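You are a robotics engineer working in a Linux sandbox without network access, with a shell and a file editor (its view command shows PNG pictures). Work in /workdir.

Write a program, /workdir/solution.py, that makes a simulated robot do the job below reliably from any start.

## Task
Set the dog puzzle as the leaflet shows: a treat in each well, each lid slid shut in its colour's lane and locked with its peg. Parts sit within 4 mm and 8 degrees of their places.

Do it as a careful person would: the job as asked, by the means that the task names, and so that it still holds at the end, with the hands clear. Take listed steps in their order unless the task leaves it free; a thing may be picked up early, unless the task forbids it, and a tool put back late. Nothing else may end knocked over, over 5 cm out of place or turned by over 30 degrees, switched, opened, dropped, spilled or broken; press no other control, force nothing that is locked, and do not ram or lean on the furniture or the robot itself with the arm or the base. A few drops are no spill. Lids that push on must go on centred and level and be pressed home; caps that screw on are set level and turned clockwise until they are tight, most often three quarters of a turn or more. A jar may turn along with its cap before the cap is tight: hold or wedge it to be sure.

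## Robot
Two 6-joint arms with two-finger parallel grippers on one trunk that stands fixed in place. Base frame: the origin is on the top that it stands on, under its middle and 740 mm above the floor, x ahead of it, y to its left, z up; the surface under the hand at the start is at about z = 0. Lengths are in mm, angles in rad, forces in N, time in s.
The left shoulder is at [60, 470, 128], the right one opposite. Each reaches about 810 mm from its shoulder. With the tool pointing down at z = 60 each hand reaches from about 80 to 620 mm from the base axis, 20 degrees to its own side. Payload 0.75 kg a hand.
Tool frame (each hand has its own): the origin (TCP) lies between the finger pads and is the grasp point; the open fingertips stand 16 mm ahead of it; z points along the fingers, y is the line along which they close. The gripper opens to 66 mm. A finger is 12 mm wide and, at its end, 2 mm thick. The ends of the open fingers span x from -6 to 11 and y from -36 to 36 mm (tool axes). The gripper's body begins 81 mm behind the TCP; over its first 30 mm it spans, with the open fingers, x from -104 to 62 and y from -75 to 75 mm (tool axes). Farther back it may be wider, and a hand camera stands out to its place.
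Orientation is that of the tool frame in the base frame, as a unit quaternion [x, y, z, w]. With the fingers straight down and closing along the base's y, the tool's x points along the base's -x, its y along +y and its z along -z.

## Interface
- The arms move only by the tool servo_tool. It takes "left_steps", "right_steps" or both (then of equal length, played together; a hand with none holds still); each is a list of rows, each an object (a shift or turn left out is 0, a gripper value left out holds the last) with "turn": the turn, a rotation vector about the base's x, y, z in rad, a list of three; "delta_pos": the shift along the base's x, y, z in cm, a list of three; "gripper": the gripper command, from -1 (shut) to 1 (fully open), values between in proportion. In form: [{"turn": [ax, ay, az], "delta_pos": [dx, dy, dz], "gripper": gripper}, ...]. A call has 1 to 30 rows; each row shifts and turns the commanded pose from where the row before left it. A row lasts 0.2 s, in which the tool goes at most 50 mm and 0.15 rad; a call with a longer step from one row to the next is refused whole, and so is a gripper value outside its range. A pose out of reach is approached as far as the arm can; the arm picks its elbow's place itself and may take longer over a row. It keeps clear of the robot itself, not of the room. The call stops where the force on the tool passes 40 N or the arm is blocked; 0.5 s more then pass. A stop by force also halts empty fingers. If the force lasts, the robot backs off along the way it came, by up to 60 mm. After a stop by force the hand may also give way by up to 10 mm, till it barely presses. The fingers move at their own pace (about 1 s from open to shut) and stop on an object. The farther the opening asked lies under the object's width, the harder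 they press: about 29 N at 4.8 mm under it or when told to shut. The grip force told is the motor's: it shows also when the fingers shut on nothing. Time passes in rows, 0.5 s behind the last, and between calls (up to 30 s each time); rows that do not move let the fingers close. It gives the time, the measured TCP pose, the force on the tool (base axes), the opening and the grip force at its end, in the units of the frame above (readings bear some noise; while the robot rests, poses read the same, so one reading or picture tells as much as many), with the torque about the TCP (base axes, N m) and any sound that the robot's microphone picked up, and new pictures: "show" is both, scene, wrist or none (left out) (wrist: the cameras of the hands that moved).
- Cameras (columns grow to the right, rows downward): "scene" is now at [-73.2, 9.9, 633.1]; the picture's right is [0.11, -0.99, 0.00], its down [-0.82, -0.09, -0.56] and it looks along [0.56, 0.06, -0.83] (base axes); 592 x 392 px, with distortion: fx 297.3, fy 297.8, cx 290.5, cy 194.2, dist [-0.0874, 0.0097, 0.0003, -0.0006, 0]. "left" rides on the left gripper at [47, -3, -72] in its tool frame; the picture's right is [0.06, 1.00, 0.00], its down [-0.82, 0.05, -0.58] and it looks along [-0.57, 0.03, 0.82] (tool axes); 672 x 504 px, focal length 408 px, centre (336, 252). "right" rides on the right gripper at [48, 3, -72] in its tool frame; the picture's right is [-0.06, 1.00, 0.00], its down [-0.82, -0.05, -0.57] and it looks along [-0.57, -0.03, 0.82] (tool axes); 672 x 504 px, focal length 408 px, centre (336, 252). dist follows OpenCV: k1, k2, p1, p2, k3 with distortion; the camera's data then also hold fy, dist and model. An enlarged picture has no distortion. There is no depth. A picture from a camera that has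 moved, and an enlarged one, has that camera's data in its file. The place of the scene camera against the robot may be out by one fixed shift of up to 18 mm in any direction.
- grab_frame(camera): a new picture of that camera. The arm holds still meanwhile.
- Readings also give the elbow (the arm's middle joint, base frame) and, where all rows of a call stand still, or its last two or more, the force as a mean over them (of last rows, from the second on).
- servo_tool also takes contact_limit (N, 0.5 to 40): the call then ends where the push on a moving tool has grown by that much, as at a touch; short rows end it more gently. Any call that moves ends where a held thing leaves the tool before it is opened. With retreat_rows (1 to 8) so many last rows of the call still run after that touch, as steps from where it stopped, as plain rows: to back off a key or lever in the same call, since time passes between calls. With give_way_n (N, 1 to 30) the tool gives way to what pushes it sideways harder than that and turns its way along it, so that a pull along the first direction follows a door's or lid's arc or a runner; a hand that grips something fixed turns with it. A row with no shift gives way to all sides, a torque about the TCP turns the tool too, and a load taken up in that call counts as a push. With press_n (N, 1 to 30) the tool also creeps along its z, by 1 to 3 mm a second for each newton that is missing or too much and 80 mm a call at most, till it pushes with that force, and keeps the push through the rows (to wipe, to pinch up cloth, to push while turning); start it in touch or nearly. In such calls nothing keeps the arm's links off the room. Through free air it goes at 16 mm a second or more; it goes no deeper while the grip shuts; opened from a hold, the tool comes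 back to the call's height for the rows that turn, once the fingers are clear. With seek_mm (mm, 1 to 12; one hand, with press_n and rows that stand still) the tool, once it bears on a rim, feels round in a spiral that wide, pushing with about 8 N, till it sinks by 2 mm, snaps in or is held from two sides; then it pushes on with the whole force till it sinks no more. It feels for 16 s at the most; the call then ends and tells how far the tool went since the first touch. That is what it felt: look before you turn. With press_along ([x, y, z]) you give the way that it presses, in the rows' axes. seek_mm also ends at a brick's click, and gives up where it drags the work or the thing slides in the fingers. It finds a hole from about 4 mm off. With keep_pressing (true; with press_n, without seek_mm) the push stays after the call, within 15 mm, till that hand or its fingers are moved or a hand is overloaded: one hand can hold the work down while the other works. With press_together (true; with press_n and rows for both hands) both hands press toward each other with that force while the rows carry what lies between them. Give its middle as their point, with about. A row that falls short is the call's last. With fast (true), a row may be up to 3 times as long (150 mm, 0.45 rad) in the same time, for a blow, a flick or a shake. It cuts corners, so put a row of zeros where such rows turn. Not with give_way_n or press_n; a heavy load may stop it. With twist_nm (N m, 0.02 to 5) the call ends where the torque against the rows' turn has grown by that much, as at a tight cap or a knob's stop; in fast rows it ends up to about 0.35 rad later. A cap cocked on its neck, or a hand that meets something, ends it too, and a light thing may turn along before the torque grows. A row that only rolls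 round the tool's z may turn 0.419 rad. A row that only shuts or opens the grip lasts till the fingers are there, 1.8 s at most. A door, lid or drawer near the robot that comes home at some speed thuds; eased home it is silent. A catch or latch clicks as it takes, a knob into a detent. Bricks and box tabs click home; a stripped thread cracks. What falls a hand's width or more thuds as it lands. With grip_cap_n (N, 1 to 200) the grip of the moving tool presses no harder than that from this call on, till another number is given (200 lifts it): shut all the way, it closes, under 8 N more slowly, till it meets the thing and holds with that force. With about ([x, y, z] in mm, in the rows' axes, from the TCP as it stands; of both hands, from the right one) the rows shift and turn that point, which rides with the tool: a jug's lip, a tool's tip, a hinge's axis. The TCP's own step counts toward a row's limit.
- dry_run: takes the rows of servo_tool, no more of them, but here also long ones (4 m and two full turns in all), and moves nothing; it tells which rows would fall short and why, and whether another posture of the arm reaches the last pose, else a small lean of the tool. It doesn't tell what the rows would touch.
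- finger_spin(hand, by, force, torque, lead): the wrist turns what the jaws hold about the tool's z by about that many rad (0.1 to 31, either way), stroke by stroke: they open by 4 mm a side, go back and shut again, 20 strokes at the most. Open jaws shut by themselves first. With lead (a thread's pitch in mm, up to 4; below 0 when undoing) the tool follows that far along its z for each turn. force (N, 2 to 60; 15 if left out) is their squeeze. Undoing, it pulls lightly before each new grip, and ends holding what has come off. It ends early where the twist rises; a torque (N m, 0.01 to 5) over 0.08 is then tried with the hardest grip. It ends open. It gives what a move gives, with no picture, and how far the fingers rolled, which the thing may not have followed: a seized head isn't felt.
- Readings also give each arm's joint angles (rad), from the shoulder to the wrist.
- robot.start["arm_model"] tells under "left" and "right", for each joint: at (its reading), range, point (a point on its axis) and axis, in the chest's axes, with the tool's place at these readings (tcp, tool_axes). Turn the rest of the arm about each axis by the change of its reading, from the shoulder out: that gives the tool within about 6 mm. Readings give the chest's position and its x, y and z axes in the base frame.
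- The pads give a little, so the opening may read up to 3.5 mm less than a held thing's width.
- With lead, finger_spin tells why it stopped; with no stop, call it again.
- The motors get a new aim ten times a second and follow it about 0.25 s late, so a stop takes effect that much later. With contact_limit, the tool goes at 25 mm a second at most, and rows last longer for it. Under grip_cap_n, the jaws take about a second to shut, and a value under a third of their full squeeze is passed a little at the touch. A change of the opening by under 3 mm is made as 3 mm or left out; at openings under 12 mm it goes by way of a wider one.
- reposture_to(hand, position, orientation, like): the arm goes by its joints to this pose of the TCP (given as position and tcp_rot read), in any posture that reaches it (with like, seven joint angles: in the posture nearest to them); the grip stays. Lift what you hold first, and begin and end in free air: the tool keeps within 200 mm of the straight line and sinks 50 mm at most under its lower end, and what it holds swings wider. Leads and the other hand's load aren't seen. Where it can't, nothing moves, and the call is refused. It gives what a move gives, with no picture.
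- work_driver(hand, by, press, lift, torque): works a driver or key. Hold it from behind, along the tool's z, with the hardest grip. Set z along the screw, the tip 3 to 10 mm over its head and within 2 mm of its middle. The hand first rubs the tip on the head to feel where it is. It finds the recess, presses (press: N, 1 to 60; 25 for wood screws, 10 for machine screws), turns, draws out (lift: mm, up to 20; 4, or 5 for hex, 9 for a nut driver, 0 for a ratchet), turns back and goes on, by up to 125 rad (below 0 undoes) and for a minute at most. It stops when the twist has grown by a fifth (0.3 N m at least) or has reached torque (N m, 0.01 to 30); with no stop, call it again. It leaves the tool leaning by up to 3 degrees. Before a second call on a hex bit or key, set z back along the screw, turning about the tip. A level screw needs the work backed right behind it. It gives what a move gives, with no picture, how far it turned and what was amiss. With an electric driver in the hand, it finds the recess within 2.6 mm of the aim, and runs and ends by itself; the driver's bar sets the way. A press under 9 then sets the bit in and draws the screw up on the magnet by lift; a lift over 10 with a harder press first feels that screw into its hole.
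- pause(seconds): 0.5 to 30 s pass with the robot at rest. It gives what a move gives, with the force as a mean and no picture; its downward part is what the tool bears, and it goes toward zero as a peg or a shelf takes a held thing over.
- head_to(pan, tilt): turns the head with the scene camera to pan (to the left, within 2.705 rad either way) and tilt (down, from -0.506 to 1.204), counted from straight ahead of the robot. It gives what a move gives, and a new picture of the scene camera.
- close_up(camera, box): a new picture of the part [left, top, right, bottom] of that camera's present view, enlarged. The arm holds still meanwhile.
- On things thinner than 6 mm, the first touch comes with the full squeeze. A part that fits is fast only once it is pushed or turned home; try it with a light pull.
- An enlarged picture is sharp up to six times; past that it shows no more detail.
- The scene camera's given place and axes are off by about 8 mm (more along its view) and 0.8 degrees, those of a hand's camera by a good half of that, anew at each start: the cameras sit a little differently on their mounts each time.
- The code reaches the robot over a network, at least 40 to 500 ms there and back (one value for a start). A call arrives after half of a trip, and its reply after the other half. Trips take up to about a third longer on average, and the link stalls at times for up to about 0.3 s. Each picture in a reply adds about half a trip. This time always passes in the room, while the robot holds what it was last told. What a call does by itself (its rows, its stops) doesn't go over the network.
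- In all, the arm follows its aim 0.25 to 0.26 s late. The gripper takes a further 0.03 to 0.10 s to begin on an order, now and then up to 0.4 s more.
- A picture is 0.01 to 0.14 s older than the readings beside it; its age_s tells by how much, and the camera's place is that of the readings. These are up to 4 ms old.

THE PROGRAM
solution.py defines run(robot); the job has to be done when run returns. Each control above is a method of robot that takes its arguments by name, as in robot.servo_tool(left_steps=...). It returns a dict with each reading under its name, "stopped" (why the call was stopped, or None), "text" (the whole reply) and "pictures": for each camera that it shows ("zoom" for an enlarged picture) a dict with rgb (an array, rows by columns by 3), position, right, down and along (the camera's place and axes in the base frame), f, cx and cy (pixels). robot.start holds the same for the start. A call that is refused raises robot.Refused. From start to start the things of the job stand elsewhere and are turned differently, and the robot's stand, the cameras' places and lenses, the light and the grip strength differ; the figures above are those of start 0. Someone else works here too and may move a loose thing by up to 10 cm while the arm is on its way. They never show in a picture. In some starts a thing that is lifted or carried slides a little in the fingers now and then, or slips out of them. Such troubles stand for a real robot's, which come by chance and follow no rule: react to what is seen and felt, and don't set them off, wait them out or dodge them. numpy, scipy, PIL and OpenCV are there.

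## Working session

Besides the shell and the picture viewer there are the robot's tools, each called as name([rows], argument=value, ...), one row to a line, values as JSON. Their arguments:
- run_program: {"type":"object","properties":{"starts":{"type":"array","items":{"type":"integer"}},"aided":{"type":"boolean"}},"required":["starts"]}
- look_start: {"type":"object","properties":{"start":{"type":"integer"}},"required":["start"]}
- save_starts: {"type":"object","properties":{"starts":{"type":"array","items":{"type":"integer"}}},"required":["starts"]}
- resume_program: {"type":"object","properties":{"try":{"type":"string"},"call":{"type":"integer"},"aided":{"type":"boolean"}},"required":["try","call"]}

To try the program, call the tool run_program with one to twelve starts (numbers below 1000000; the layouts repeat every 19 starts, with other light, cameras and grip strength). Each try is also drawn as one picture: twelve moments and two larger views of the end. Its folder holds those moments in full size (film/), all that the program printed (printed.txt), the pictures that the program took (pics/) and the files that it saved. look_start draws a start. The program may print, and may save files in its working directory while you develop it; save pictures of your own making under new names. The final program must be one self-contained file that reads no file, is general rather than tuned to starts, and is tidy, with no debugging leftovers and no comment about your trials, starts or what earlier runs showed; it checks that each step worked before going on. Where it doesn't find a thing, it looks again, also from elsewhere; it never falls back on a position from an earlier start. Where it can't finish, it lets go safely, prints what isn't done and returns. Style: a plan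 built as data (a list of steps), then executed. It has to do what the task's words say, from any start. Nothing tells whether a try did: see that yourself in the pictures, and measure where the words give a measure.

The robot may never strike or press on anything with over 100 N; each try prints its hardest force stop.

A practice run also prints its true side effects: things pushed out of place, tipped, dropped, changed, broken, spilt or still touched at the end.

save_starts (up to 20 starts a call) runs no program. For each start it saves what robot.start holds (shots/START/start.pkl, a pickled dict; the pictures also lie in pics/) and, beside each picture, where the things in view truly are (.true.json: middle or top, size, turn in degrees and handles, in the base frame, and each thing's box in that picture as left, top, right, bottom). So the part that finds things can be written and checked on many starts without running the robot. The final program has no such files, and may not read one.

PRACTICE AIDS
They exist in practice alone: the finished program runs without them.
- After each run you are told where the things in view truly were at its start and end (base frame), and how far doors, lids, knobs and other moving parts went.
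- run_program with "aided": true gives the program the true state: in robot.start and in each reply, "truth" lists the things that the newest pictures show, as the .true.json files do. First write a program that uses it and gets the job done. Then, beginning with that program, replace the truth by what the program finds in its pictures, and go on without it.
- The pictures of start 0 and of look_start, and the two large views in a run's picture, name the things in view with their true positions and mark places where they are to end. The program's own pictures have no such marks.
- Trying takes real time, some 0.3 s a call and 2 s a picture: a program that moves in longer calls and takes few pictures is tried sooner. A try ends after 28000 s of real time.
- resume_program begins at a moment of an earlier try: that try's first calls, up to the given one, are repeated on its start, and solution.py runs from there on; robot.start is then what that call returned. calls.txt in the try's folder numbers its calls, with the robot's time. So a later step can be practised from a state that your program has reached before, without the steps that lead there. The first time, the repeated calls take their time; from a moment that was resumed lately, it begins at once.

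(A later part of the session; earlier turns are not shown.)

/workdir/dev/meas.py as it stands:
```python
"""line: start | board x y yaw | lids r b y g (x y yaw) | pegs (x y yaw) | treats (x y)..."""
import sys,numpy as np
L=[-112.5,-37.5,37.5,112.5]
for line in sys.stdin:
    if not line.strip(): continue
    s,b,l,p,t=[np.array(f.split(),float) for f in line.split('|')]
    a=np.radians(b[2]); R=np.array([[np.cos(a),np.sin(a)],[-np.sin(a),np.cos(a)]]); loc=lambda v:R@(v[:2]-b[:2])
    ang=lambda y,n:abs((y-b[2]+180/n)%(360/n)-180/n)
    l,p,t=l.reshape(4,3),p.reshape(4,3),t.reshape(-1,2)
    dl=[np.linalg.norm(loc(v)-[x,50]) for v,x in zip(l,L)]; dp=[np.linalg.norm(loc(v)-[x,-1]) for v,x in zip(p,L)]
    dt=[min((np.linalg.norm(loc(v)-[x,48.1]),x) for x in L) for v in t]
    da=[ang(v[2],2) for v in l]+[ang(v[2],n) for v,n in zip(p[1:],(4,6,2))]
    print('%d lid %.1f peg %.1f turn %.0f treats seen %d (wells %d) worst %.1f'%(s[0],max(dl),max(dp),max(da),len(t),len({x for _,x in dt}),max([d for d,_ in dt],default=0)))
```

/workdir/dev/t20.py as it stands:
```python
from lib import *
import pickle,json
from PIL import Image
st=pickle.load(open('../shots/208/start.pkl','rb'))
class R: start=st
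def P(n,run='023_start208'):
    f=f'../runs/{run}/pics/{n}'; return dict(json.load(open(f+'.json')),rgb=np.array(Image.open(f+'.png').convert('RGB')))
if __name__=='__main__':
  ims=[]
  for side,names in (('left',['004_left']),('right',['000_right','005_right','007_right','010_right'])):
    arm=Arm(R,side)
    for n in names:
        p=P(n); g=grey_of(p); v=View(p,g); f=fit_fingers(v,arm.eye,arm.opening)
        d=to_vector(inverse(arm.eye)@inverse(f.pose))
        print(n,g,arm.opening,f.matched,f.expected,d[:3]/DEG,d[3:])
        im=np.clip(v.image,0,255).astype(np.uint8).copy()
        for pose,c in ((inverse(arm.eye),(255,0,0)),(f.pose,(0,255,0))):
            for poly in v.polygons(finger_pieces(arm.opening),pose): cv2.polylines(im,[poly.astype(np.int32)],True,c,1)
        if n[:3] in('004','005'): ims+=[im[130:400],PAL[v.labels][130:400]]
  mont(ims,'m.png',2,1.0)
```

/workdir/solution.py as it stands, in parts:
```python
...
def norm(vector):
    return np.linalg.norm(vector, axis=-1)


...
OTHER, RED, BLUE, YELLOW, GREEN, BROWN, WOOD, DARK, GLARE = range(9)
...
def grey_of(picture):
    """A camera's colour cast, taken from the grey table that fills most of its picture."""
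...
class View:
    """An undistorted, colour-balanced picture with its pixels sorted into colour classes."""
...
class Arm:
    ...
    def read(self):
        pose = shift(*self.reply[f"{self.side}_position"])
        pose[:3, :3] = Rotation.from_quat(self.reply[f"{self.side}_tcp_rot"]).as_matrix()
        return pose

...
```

```bash
cd /workdir && md5sum solution.py dev/final_044.py runs/045_start623/solution.py && python dev/meas.py <<'EOF'
612|354 22 -15|260 100 165 332 80 -15 404 60 -15 477 40 165|245 50 -70 317 32 165 389 11 -75 462 -8 -16|332 78 258 98
613|244 -10 -90|294 103 90 294 28 90 294 -48 -90 294 -123 90|243 102 -171 242 28 90 243 -47 -90 242 -123 89|
614|294 -10 -90|343 103 90 344 29 -90 344 -47 -90 344 -121 90|293 103 -106 292 28 0 293 -47 -150 294 -122 -90|342 28 342 -123 340 105 342 -47
615|358 104 176|466 46 -4 392 51 -4 318 56 176 242 62 176|471 97 -166 395 103 -93 321 107 116 247 113 -5|
616|347 -81 15|225 -61 15 298 -42 15 371 -23 -165 442 -4 15|239 -110 66 311 -91 15 384 -72 134 456 -54 15|298 -44 442 -5 226 -62 370 -24
617|361 -124 -179|476 -172 1 400 -174 1 325 -175 1 250 -177 1|474 -121 -160 398 -122 -89 323 -125 61 249 -126 -179|475 -171 324 -173 398 -173 249 -175
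618|310 -34 -89|359 79 -89 360 3 91 360 -72 -89 361 -146 -89|308 79 118 309 3 -89 309 -72 151 311 -146 -89|358 4 360 -146 358 79 359 -70
619|360 -50 -88|406 63 92 408 -12 -88 410 -87 -88 413 -160 92|355 62 111 358 -12 2 360 -88 32 363 -162 91|
620|172 13 91|124 -99 -89 122 -26 91 121 51 91 120 124 -89|174 -99 139 173 -24 -179 172 51 151 170 126 -90|125 -100
621|320 -99 8|201 -66 -172 276 -55 8 350 -44 -172 424 -34 8|209 -117 -63 283 -106 98 357 -95 128 432 -84 -171|351 -46 424 -37
622|323 -36 -94|382 73 86 376 -2 -94 370 -77 -94 364 -151 -94|331 76 -81 324 2 -4 319 -73 -35 313 -148 85|
623|409 5 84|348 -101 -96 355 -26 -96 363 47 84 371 122 84|398 -107 -134 406 -31 -96 413 43 -156 421 117 -96|
EOF
```

```text
ba372fd585c73ba352e26ba6ab78b2e2  solution.py
ba372fd585c73ba352e26ba6ab78b2e2  dev/final_044.py
ba372fd585c73ba352e26ba6ab78b2e2  runs/045_start623/solution.py
612 lid 1.8 peg 1.4 turn 1 treats seen 2 (wells 2) worst 1.8
613 lid 0.5 peg 1.1 turn 1 treats seen 0 (wells 0) worst 0.0
614 lid 1.5 peg 1.1 turn 0 treats seen 4 (wells 4) worst 3.3
615 lid 1.2 peg 1.2 turn 1 treats seen 0 (wells 0) worst 0.0
616 lid 0.9 peg 1.2 turn 1 treats seen 4 (wells 4) worst 1.7
617 lid 1.6 peg 1.4 turn 0 treats seen 4 (wells 4) worst 2.1
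618 lid 1.5 peg 1.1 turn 0 treats seen 4 (wells 4) worst 1.9
619 lid 1.8 peg 0.6 turn 1 treats seen 0 (wells 0) worst 0.0
620 lid 1.4 peg 1.2 turn 1 treats seen 1 (wells 1) worst 0.9
621 lid 1.1 peg 1.4 turn 1 treats seen 2 (wells 2) worst 1.5
622 lid 1.3 peg 1.2 turn 1 treats seen 0 (wells 0) worst 0.0
623 lid 1.1 peg 1.4 turn 0 treats seen 0 (wells 0) worst 0.0
```

View /workdir/runs/045_start621/film.png

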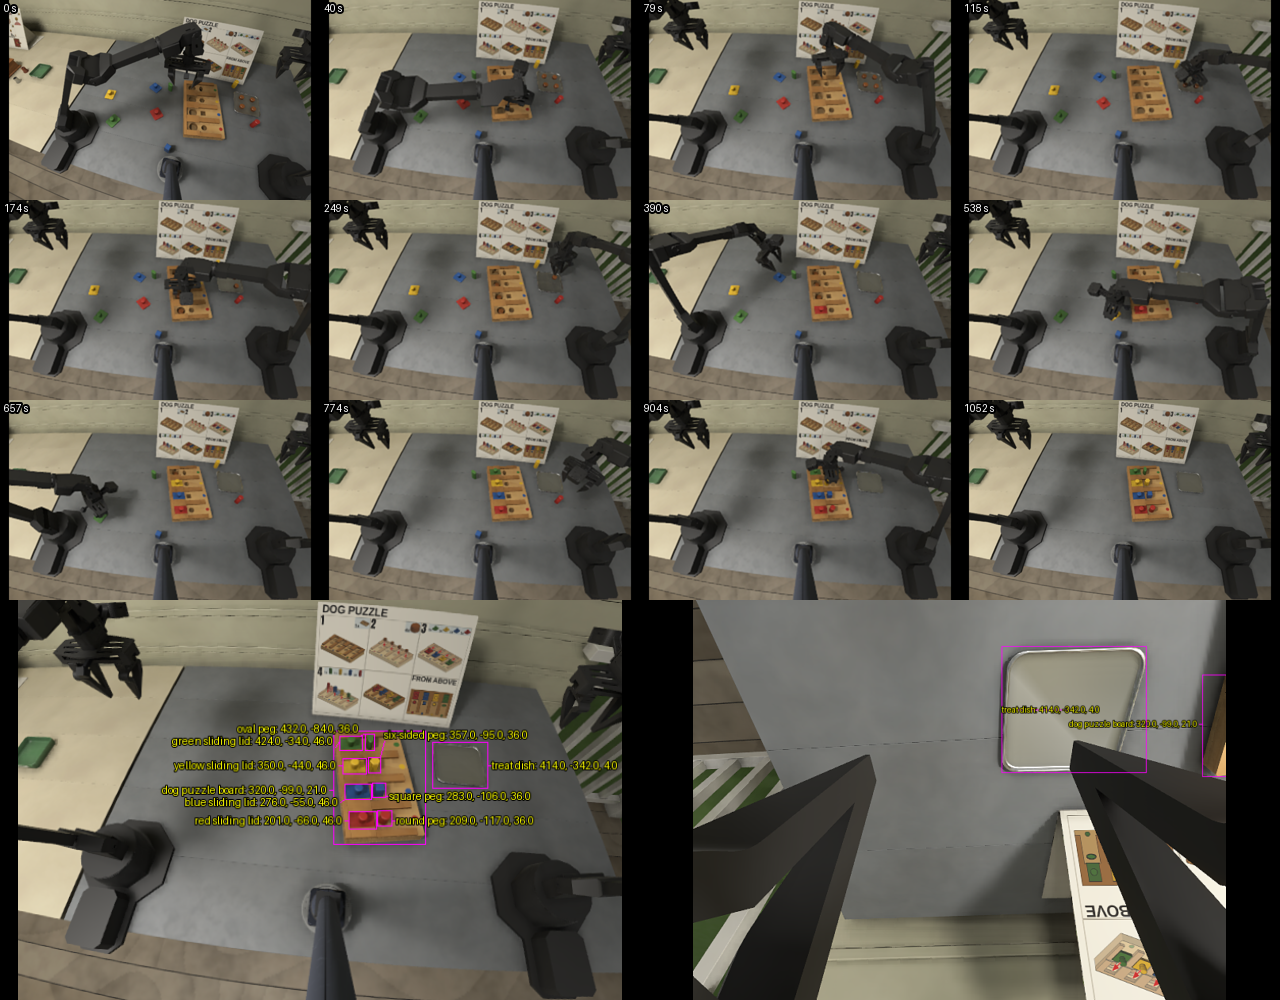

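```bash
cd /workdir/dev && cat > t33.py <<'EOF'
# the call at which a hand first looks closely at the red lid
from t20 import *
import os
for s in (615,619,620,621,622,623):
    run=f'045_start{s}'; d='../runs/'+run
    grabs=[l.split() for l in open(d+'/calls.txt') if 'grab_frame' in l]
    pics=[f[:-4] for f in sorted(os.listdir(d+'/pics')) if f.endswith(('left.png','right.png')) and not f.startswith('000')]
    g={k:grey_of(P('000_'+k,run)) for k in ('left','right')}
    for i,(n,c) in enumerate(zip(pics,grabs)):
        if i<30: continue
        v=View(P(n,run),g[n[4:]])
        if (v.labels[:300,200:470]==RED).sum()>16000: print(s,len(pics),len(grabs),n,'call',c[0],c[1]); break
EOF
python t33.py; cd /workdir; printf 'def run(robot):\n    robot.head_to(pan=0.08, tilt=1.06)\n' > solution.py
```

```text
615 119 119 322_left call 282 643.2
619 107 107 211_left call 180 383.0
620 102 102 178_left call 151 289.0
621 113 113 190_right call 160 314.9
622 112 112 213_left call 183 346.8
623 112 112 246_left call 212 372.3
```

resume_program(try="045_start615", call=282)

```text
start 615: the program ran to its end; ended at 645 s after 1 calls; force stops 0; side effects: none; picture: runs/046_start615/film.png
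truly, at the start (base frame, mm): dog puzzle board middle [358.0, 104.0, 21.0], turned 176.0 degrees; dog treat middle [265.0, -191.0, 12.0], turned -87.0 degrees; red sliding lid middle [396.0, 451.0, 16.0], turned 11.0 degrees; round peg middle [517.0, -146.0, 26.0], turned 109.0 degrees; dog treat middle [269.0, -251.0, 12.0], turned -87.0 degrees; blue sliding lid middle [173.0, 313.0, 16.0], turned -21.0 degrees; square peg middle [124.0, 223.0, 26.0], turned 174.0 degrees; dog treat middle [325.0, -188.0, 12.0], turned -87.0 degrees; yellow sliding lid middle [220.0, 445.0, 16.0], turned 75.0 degrees; six-sided peg middle [430.0, -57.0, 26.0], turned 84.0 degrees; dog treat middle [328.0, -248.0, 12.0], turned -87.0 degrees; green sliding lid middle [578.0, 324.0, 16.0], turned -27.0 degrees; oval peg middle [320.0, -58.0, 26.0], turned 147.0 degrees; treat dish middle [297.0, -220.0, 4.0], turned -87.0 degrees; leaflet middle [653.0, 39.0, 133.0], turned -91.0 degrees
truly, at the end (base frame, mm): dog puzzle board middle [358.0, 104.0, 21.0], turned 176.0 degrees; dog treat middle [393.0, 53.0, 18.0], turned 132.0 degrees; red sliding lid middle [396.0, 451.0, 16.0], turned 11.0 degrees; round peg middle [517.0, -146.0, 26.0], turned 109.0 degrees; dog treat middle [242.0, 65.0, 18.0], turned 113.0 degrees; blue sliding lid middle [173.0, 313.0, 16.0], turned -21.0 degrees; square peg middle [124.0, 223.0, 26.0], turned 174.0 degrees; dog treat middle [466.0, 48.0, 18.0], turned 115.0 degrees; yellow sliding lid middle [220.0, 445.0, 16.0], turned 75.0 degrees; six-sided peg middle [430.0, -57.0, 26.0], turned 84.0 degrees; dog treat middle [318.0, 59.0, 18.0], turned 92.0 degrees; green sliding lid middle [578.0, 324.0, 16.0], turned -27.0 degrees; oval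 peg middle [320.0, -58.0, 26.0], turned 147.0 degrees; treat dish middle [297.0, -220.0, 4.0], turned -87.0 degrees
```

resume_program(try="045_start619", call=180)

```text
start 619: the program ran to its end; ended at 385 s after 1 calls; force stops 0; side effects: none; picture: runs/047_start619/film.png
truly, at the start (base frame, mm): dog puzzle board middle [360.0, -49.0, 21.0], turned -88.0 degrees; dog treat middle [354.0, -341.0, 12.0], turned -85.0 degrees; red sliding lid middle [116.0, -17.0, 16.0], turned 48.0 degrees; round peg middle [270.0, -376.0, 26.0], turned -54.0 degrees; dog treat middle [360.0, -400.0, 12.0], turned -85.0 degrees; blue sliding lid middle [291.0, 211.0, 16.0], turned 61.0 degrees; square peg middle [216.0, 76.0, 26.0], turned -104.0 degrees; dog treat middle [414.0, -335.0, 12.0], turned -85.0 degrees; yellow sliding lid middle [147.0, 296.0, 16.0], turned 68.0 degrees; six-sided peg middle [520.0, -304.0, 26.0], turned 81.0 degrees; dog treat middle [419.0, -395.0, 12.0], turned -85.0 degrees; green sliding lid middle [501.0, -28.0, 16.0], turned 6.0 degrees; oval peg middle [174.0, -169.0, 26.0], turned 143.0 degrees; treat dish middle [387.0, -368.0, 4.0], turned -85.0 degrees; leaflet middle [662.0, -70.0, 133.0], turned -86.0 degrees
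truly, at the end (base frame, mm): dog puzzle board middle [360.0, -50.0, 21.0], turned -88.0 degrees; dog treat middle [406.0, 64.0, 18.0], turned 128.0 degrees; red sliding lid middle [116.0, -17.0, 16.0], turned 48.0 degrees; round peg middle [270.0, -376.0, 26.0], turned -54.0 degrees; dog treat middle [411.0, -160.0, 18.0], turned -71.0 degrees; blue sliding lid middle [291.0, 211.0, 16.0], turned 61.0 degrees; square peg middle [216.0, 76.0, 26.0], turned -104.0 degrees; dog treat middle [406.0, -10.0, 18.0], turned 171.0 degrees; yellow sliding lid middle [147.0, 296.0, 16.0], turned 68.0 degrees; six-sided peg middle [520.0, -304.0, 26.0], turned 81.0 degrees; dog treat middle [408.0, -86.0, 18.0], turned -25.0 degrees; green sliding lid middle [501.0, -28.0, 16.0], turned 6.0 degrees; oval peg middle [174.0, -169.0, 26.0], turned 143.0 degrees; treat dish middle [387.0, -368.0, 4.0], turned -85.0 degrees
```

resume_program(try="045_start620", call=151)

```text
start 620: the program ran to its end; ended at 290 s after 1 calls; force stops 0; side effects: none; picture: runs/048_start620/film.png
truly, at the start (base frame, mm): dog puzzle board middle [172.0, 13.0, 21.0], turned 91.0 degrees; dog treat middle [301.0, -215.0, 12.0], turned -118.0 degrees; red sliding lid middle [368.0, 35.0, 16.0], turned -94.0 degrees; round peg middle [415.0, -116.0, 26.0], turned -133.0 degrees; dog treat middle [273.0, -268.0, 12.0], turned -118.0 degrees; blue sliding lid middle [130.0, 301.0, 16.0], turned -85.0 degrees; square peg middle [437.0, 180.0, 26.0], turned -43.0 degrees; dog treat middle [354.0, -243.0, 12.0], turned -118.0 degrees; yellow sliding lid middle [428.0, 350.0, 16.0], turned -24.0 degrees; six-sided peg middle [481.0, -251.0, 26.0], turned 34.0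 degrees; dog treat middle [326.0, -296.0, 12.0], turned -118.0 degrees; green sliding lid middle [332.0, 203.0, 16.0], turned -88.0 degrees; oval peg middle [309.0, 326.0, 26.0], turned -115.0 degrees; treat dish middle [313.0, -256.0, 4.0], turned -118.0 degrees; leaflet middle [668.0, 12.0, 133.0], turned -89.0 degrees
truly, at the end (base frame, mm): dog puzzle board middle [172.0, 13.0, 21.0], turned 91.0 degrees; dog treat middle [125.0, -101.0, 18.0], turned -57.0 degrees; red sliding lid middle [368.0, 35.0, 16.0], turned -94.0 degrees; round peg middle [415.0, -116.0, 26.0], turned -133.0 degrees; dog treat middle [123.0, -25.0, 18.0], turned -25.0 degrees; blue sliding lid middle [130.0, 301.0, 16.0], turned -85.0 degrees; square peg middle [437.0, 180.0, 26.0], turned -43.0 degrees; dog treat middle [123.0, 49.0, 18.0], turned -72.0 degrees; yellow sliding lid middle [428.0, 350.0, 16.0], turned -24.0 degrees; six-sided peg middle [481.0, -251.0, 26.0], turned 34.0 degrees; dog treat middle [121.0, 125.0, 18.0], turned -56.0 degrees; green sliding lid middle [332.0, 203.0, 16.0], turned -88.0 degrees; oval peg middle [309.0, 326.0, 26.0], turned -115.0 degrees; leaflet middle [668.0, 12.0, 133.0], turned -89.0 degrees; treat dish middle [313.0, -256.0, 4.0], turned -118.0 degrees
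```

resume_program(try="045_start621", call=160)

```text
start 621: the program ran to its end; ended at 316 s after 1 calls; force stops 0; side effects: none; picture: runs/049_start621/film.png
truly, at the start (base frame, mm): dog puzzle board middle [320.0, -99.0, 21.0], turned 8.0 degrees; dog treat middle [385.0, -311.0, 12.0], turned -92.0 degrees; red sliding lid middle [240.0, 117.0, 16.0], turned -47.0 degrees; round peg middle [289.0, -359.0, 26.0], turned -25.0 degrees; dog treat middle [383.0, -371.0, 12.0], turned -92.0 degrees; blue sliding lid middle [399.0, 163.0, 16.0], turned -29.0 degrees; square peg middle [80.0, 26.0, 26.0], turned -20.0 degrees; dog treat middle [445.0, -313.0, 12.0], turned -92.0 degrees; yellow sliding lid middle [293.0, 395.0, 16.0], turned -86.0 degrees; six-sided peg middle [520.0, -275.0, 26.0], turned -178.0 degrees; dog treat middle [443.0, -373.0, 12.0], turned -92.0 degrees; green sliding lid middle [149.0, 315.0, 16.0], turned 64.0 degrees; oval peg middle [406.0, 81.0, 26.0], turned -127.0 degrees; treat dish middle [414.0, -342.0, 4.0], turned -92.0 degrees; leaflet middle [653.0, -127.0, 133.0], turned -92.0 degrees
truly, at the end (base frame, mm): dog puzzle board middle [320.0, -99.0, 21.0], turned 8.0 degrees; dog treat middle [203.0, -69.0, 18.0], turned -24.0 degrees; red sliding lid middle [240.0, 117.0, 16.0], turned -47.0 degrees; blue sliding lid middle [399.0, 163.0, 16.0], turned -29.0 degrees; square peg middle [80.0, 26.0, 26.0], turned -20.0 degrees; dog treat middle [277.0, -58.0, 18.0], turned 35.0 degrees; yellow sliding lid middle [293.0, 395.0, 16.0], turned -86.0 degrees; six-sided peg middle [520.0, -275.0, 26.0], turned -178.0 degrees; green sliding lid middle [149.0, 315.0, 16.0], turned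 64.0 degrees; oval peg middle [406.0, 81.0, 26.0], turned -127.0 degrees
```

resume_program(try="045_start622", call=183)

```text
start 622: the program ran to its end; ended at 348 s after 1 calls; force stops 0; side effects: none; picture: runs/050_start622/film.png
truly, at the start (base frame, mm): dog puzzle board middle [323.0, -36.0, 21.0], turned -94.0 degrees; dog treat middle [246.0, -295.0, 12.0], turned -91.0 degrees; red sliding lid middle [510.0, 284.0, 16.0], turned 174.0 degrees; round peg middle [184.0, -137.0, 26.0], turned -77.0 degrees; dog treat middle [245.0, -355.0, 12.0], turned -91.0 degrees; blue sliding lid middle [116.0, 32.0, 16.0], turned 33.0 degrees; square peg middle [401.0, 217.0, 26.0], turned -69.0 degrees; dog treat middle [306.0, -296.0, 12.0], turned -91.0 degrees; yellow sliding lid middle [503.0, 82.0, 16.0], turned -34.0 degrees; six-sided peg middle [512.0, -143.0, 26.0], turned -156.0 degrees; dog treat middle [305.0, -356.0, 12.0], turned -91.0 degrees; green sliding lid middle [412.0, 366.0, 16.0], turned 98.0 degrees; oval peg middle [313.0, 178.0, 26.0], turned 63.0 degrees; treat dish middle [276.0, -326.0, 4.0], turned -91.0 degrees; leaflet middle [658.0, -31.0, 133.0], turned -91.0 degrees
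truly, at the end (base frame, mm): dog puzzle board middle [323.0, -36.0, 21.0], turned -94.0 degrees; dog treat middle [374.0, -5.0, 18.0], turned -69.0 degrees; red sliding lid middle [510.0, 284.0, 16.0], turned 174.0 degrees; round peg middle [184.0, -137.0, 26.0], turned -77.0 degrees; dog treat middle [362.0, -152.0, 18.0], turned -50.0 degrees; blue sliding lid middle [116.0, 32.0, 16.0], turned 33.0 degrees; square peg middle [401.0, 217.0, 26.0], turned -69.0 degrees; dog treat middle [379.0, 71.0, 18.0], turned -176.0 degrees; yellow sliding lid middle [503.0, 82.0, 16.0], turned -34.0 degrees; six-sided peg middle [512.0, -143.0, 26.0], turned -156.0 degrees; dog treat middle [368.0, -77.0, 18.0], turned -157.0 degrees; green sliding lid middle [412.0, 366.0, 16.0], turned 98.0 degrees; oval peg middle [313.0, 178.0, 26.0], turned 63.0 degrees; treat dish middle [276.0, -326.0, 4.0], turned -91.0 degrees; leaflet middle [658.0, -31.0, 133.0], turned -91.0 degrees
```

resume_program(try="045_start623", call=212)

```text
start 623: the program ran to its end; ended at 373 s after 1 calls; force stops 0; side effects: none; picture: runs/051_start623/film.png
truly, at the start (base frame, mm): dog puzzle board middle [409.0, 5.0, 21.0], turned 84.0 degrees; dog treat middle [315.0, -297.0, 12.0], turned -77.0 degrees; red sliding lid middle [242.0, 203.0, 16.0], turned -69.0 degrees; round peg middle [204.0, -359.0, 26.0], turned 97.0 degrees; dog treat middle [329.0, -356.0, 12.0], turned -77.0 degrees; blue sliding lid middle [164.0, 110.0, 16.0], turned -106.0 degrees; square peg middle [195.0, -21.0, 26.0], turned -103.0 degrees; dog treat middle [373.0, -284.0, 12.0], turned -77.0 degrees; yellow sliding lid middle [351.0, 294.0, 16.0], turned 95.0 degrees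; six-sided peg middle [515.0, -296.0, 26.0], turned 160.0 degrees; dog treat middle [387.0, -342.0, 12.0], turned -77.0 degrees; green sliding lid middle [140.0, 263.0, 16.0], turned -32.0 degrees; oval peg middle [502.0, 357.0, 26.0], turned -64.0 degrees; treat dish middle [351.0, -320.0, 4.0], turned -77.0 degrees; leaflet middle [645.0, 28.0, 133.0], turned -93.0 degrees
truly, at the end (base frame, mm): dog puzzle board middle [409.0, 5.0, 21.0], turned 84.0 degrees; dog treat middle [358.0, -26.0, 18.0], turned -124.0 degrees; red sliding lid middle [242.0, 203.0, 16.0], turned -69.0 degrees; round peg middle [204.0, -359.0, 26.0], turned 97.0 degrees; dog treat middle [373.0, 123.0, 18.0], turned 147.0 degrees; blue sliding lid middle [164.0, 110.0, 16.0], turned -106.0 degrees; square peg middle [195.0, -21.0, 26.0], turned -103.0 degrees; dog treat middle [349.0, -101.0, 18.0], turned -37.0 degrees; yellow sliding lid middle [351.0, 294.0, 16.0], turned 95.0 degrees; six-sided peg middle [515.0, -296.0, 26.0], turned 160.0 degrees; dog treat middle [365.0, 48.0, 18.0], turned 72.0 degrees; green sliding lid middle [140.0, 263.0, 16.0], turned -32.0 degrees; oval peg middle [502.0, 357.0, 26.0], turned -64.0 degrees; treat dish middle [351.0, -320.0, 4.0], turned -77.0 degrees; leaflet middle [645.0, 28.0, 133.0], turned -93.0 degrees
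```

```bash
cd /workdir && cp dev/final_044.py solution.py && md5sum solution.py runs/045_start623/solution.py && python - <<'EOF'
import numpy as np
for s,b,T in [(615,(358,104,176),[(393,53),(242,65),(466,48),(318,59)]),(619,(360,-50,-88),[(406,64),(411,-160),(406,-10),(408,-86)]),
 (620,(172,13,91),[(125,-101),(123,-25),(123,49),(121,125)]),(621,(320,-99,8),[(203,-69),(277,-58),(351,-46),(424,-37)]),
 (622,(323,-36,-94),[(374,-5),(362,-152),(379,71),(368,-77)]),(623,(409,5,84),[(358,-26),(373,123),(349,-101),(365,48)])]:
    a=np.radians(b[2]);R=np.array([[np.cos(a),np.sin(a)],[-np.sin(a),np.cos(a)]])
    d=[min((np.linalg.norm(R@(np.array(t)-b[:2])-[x,48.1]),x) for x in (-112.5,-37.5,37.5,112.5)) for t in T]
    print(s,'wells',len({x for _,x in d}),'worst %.1f'%max(d)[0])
EOF
python -c "import ast;ast.parse(open('solution.py').read())"; tail -12 solution.py; grep -h "While\|Giving\|Not done" runs/044_*/printed.txt runs/045_*/printed.txt | cut -c1-130
```

```text
ba372fd585c73ba352e26ba6ab78b2e2  solution.py
ba372fd585c73ba352e26ba6ab78b2e2  runs/045_start623/solution.py
615 wells 4 worst 1.2
619 wells 4 worst 1.9
620 wells 4 worst 1.6
621 wells 4 worst 2.3
622 wells 4 worst 3.1
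623 wells 4 worst 1.5


def run(robot):
    job = Job(robot, make_plan())
    for phase in ((job.prepare, job.execute), (job.finish,)):
        try:
            for action in phase:
                action()
        except job.setbacks as setback:
            print(f"Giving up: {setback}.")
    left = [step.text for step in job.plan if not job.done(step)]
    print("Not done: " + "; ".join(left) + "." if left else "The puzzle is set.")
While trying to lay the yellow lid into its lane: the yellow lid is not where it was.
While trying to lay the blue lid into its lane: the blue lid does not sit right.
While trying to slide the blue lid shut: it does not lie in its lane.
While trying to slide the blue lid shut: it does not go under the lips.
While trying to lay the yellow lid into its lane: the yellow lid is not where it was.
While trying to lay the blue lid into its lane: the blue lid is not where it was.
While trying to lay the red lid into its lane: the red lid is not where it was.
While trying to lay the red lid into its lane: the red lid is not where it was.
While trying to lay the yellow lid into its lane: the right arm stopped: stopped in row 10 (right hand): the held thing left the t
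```

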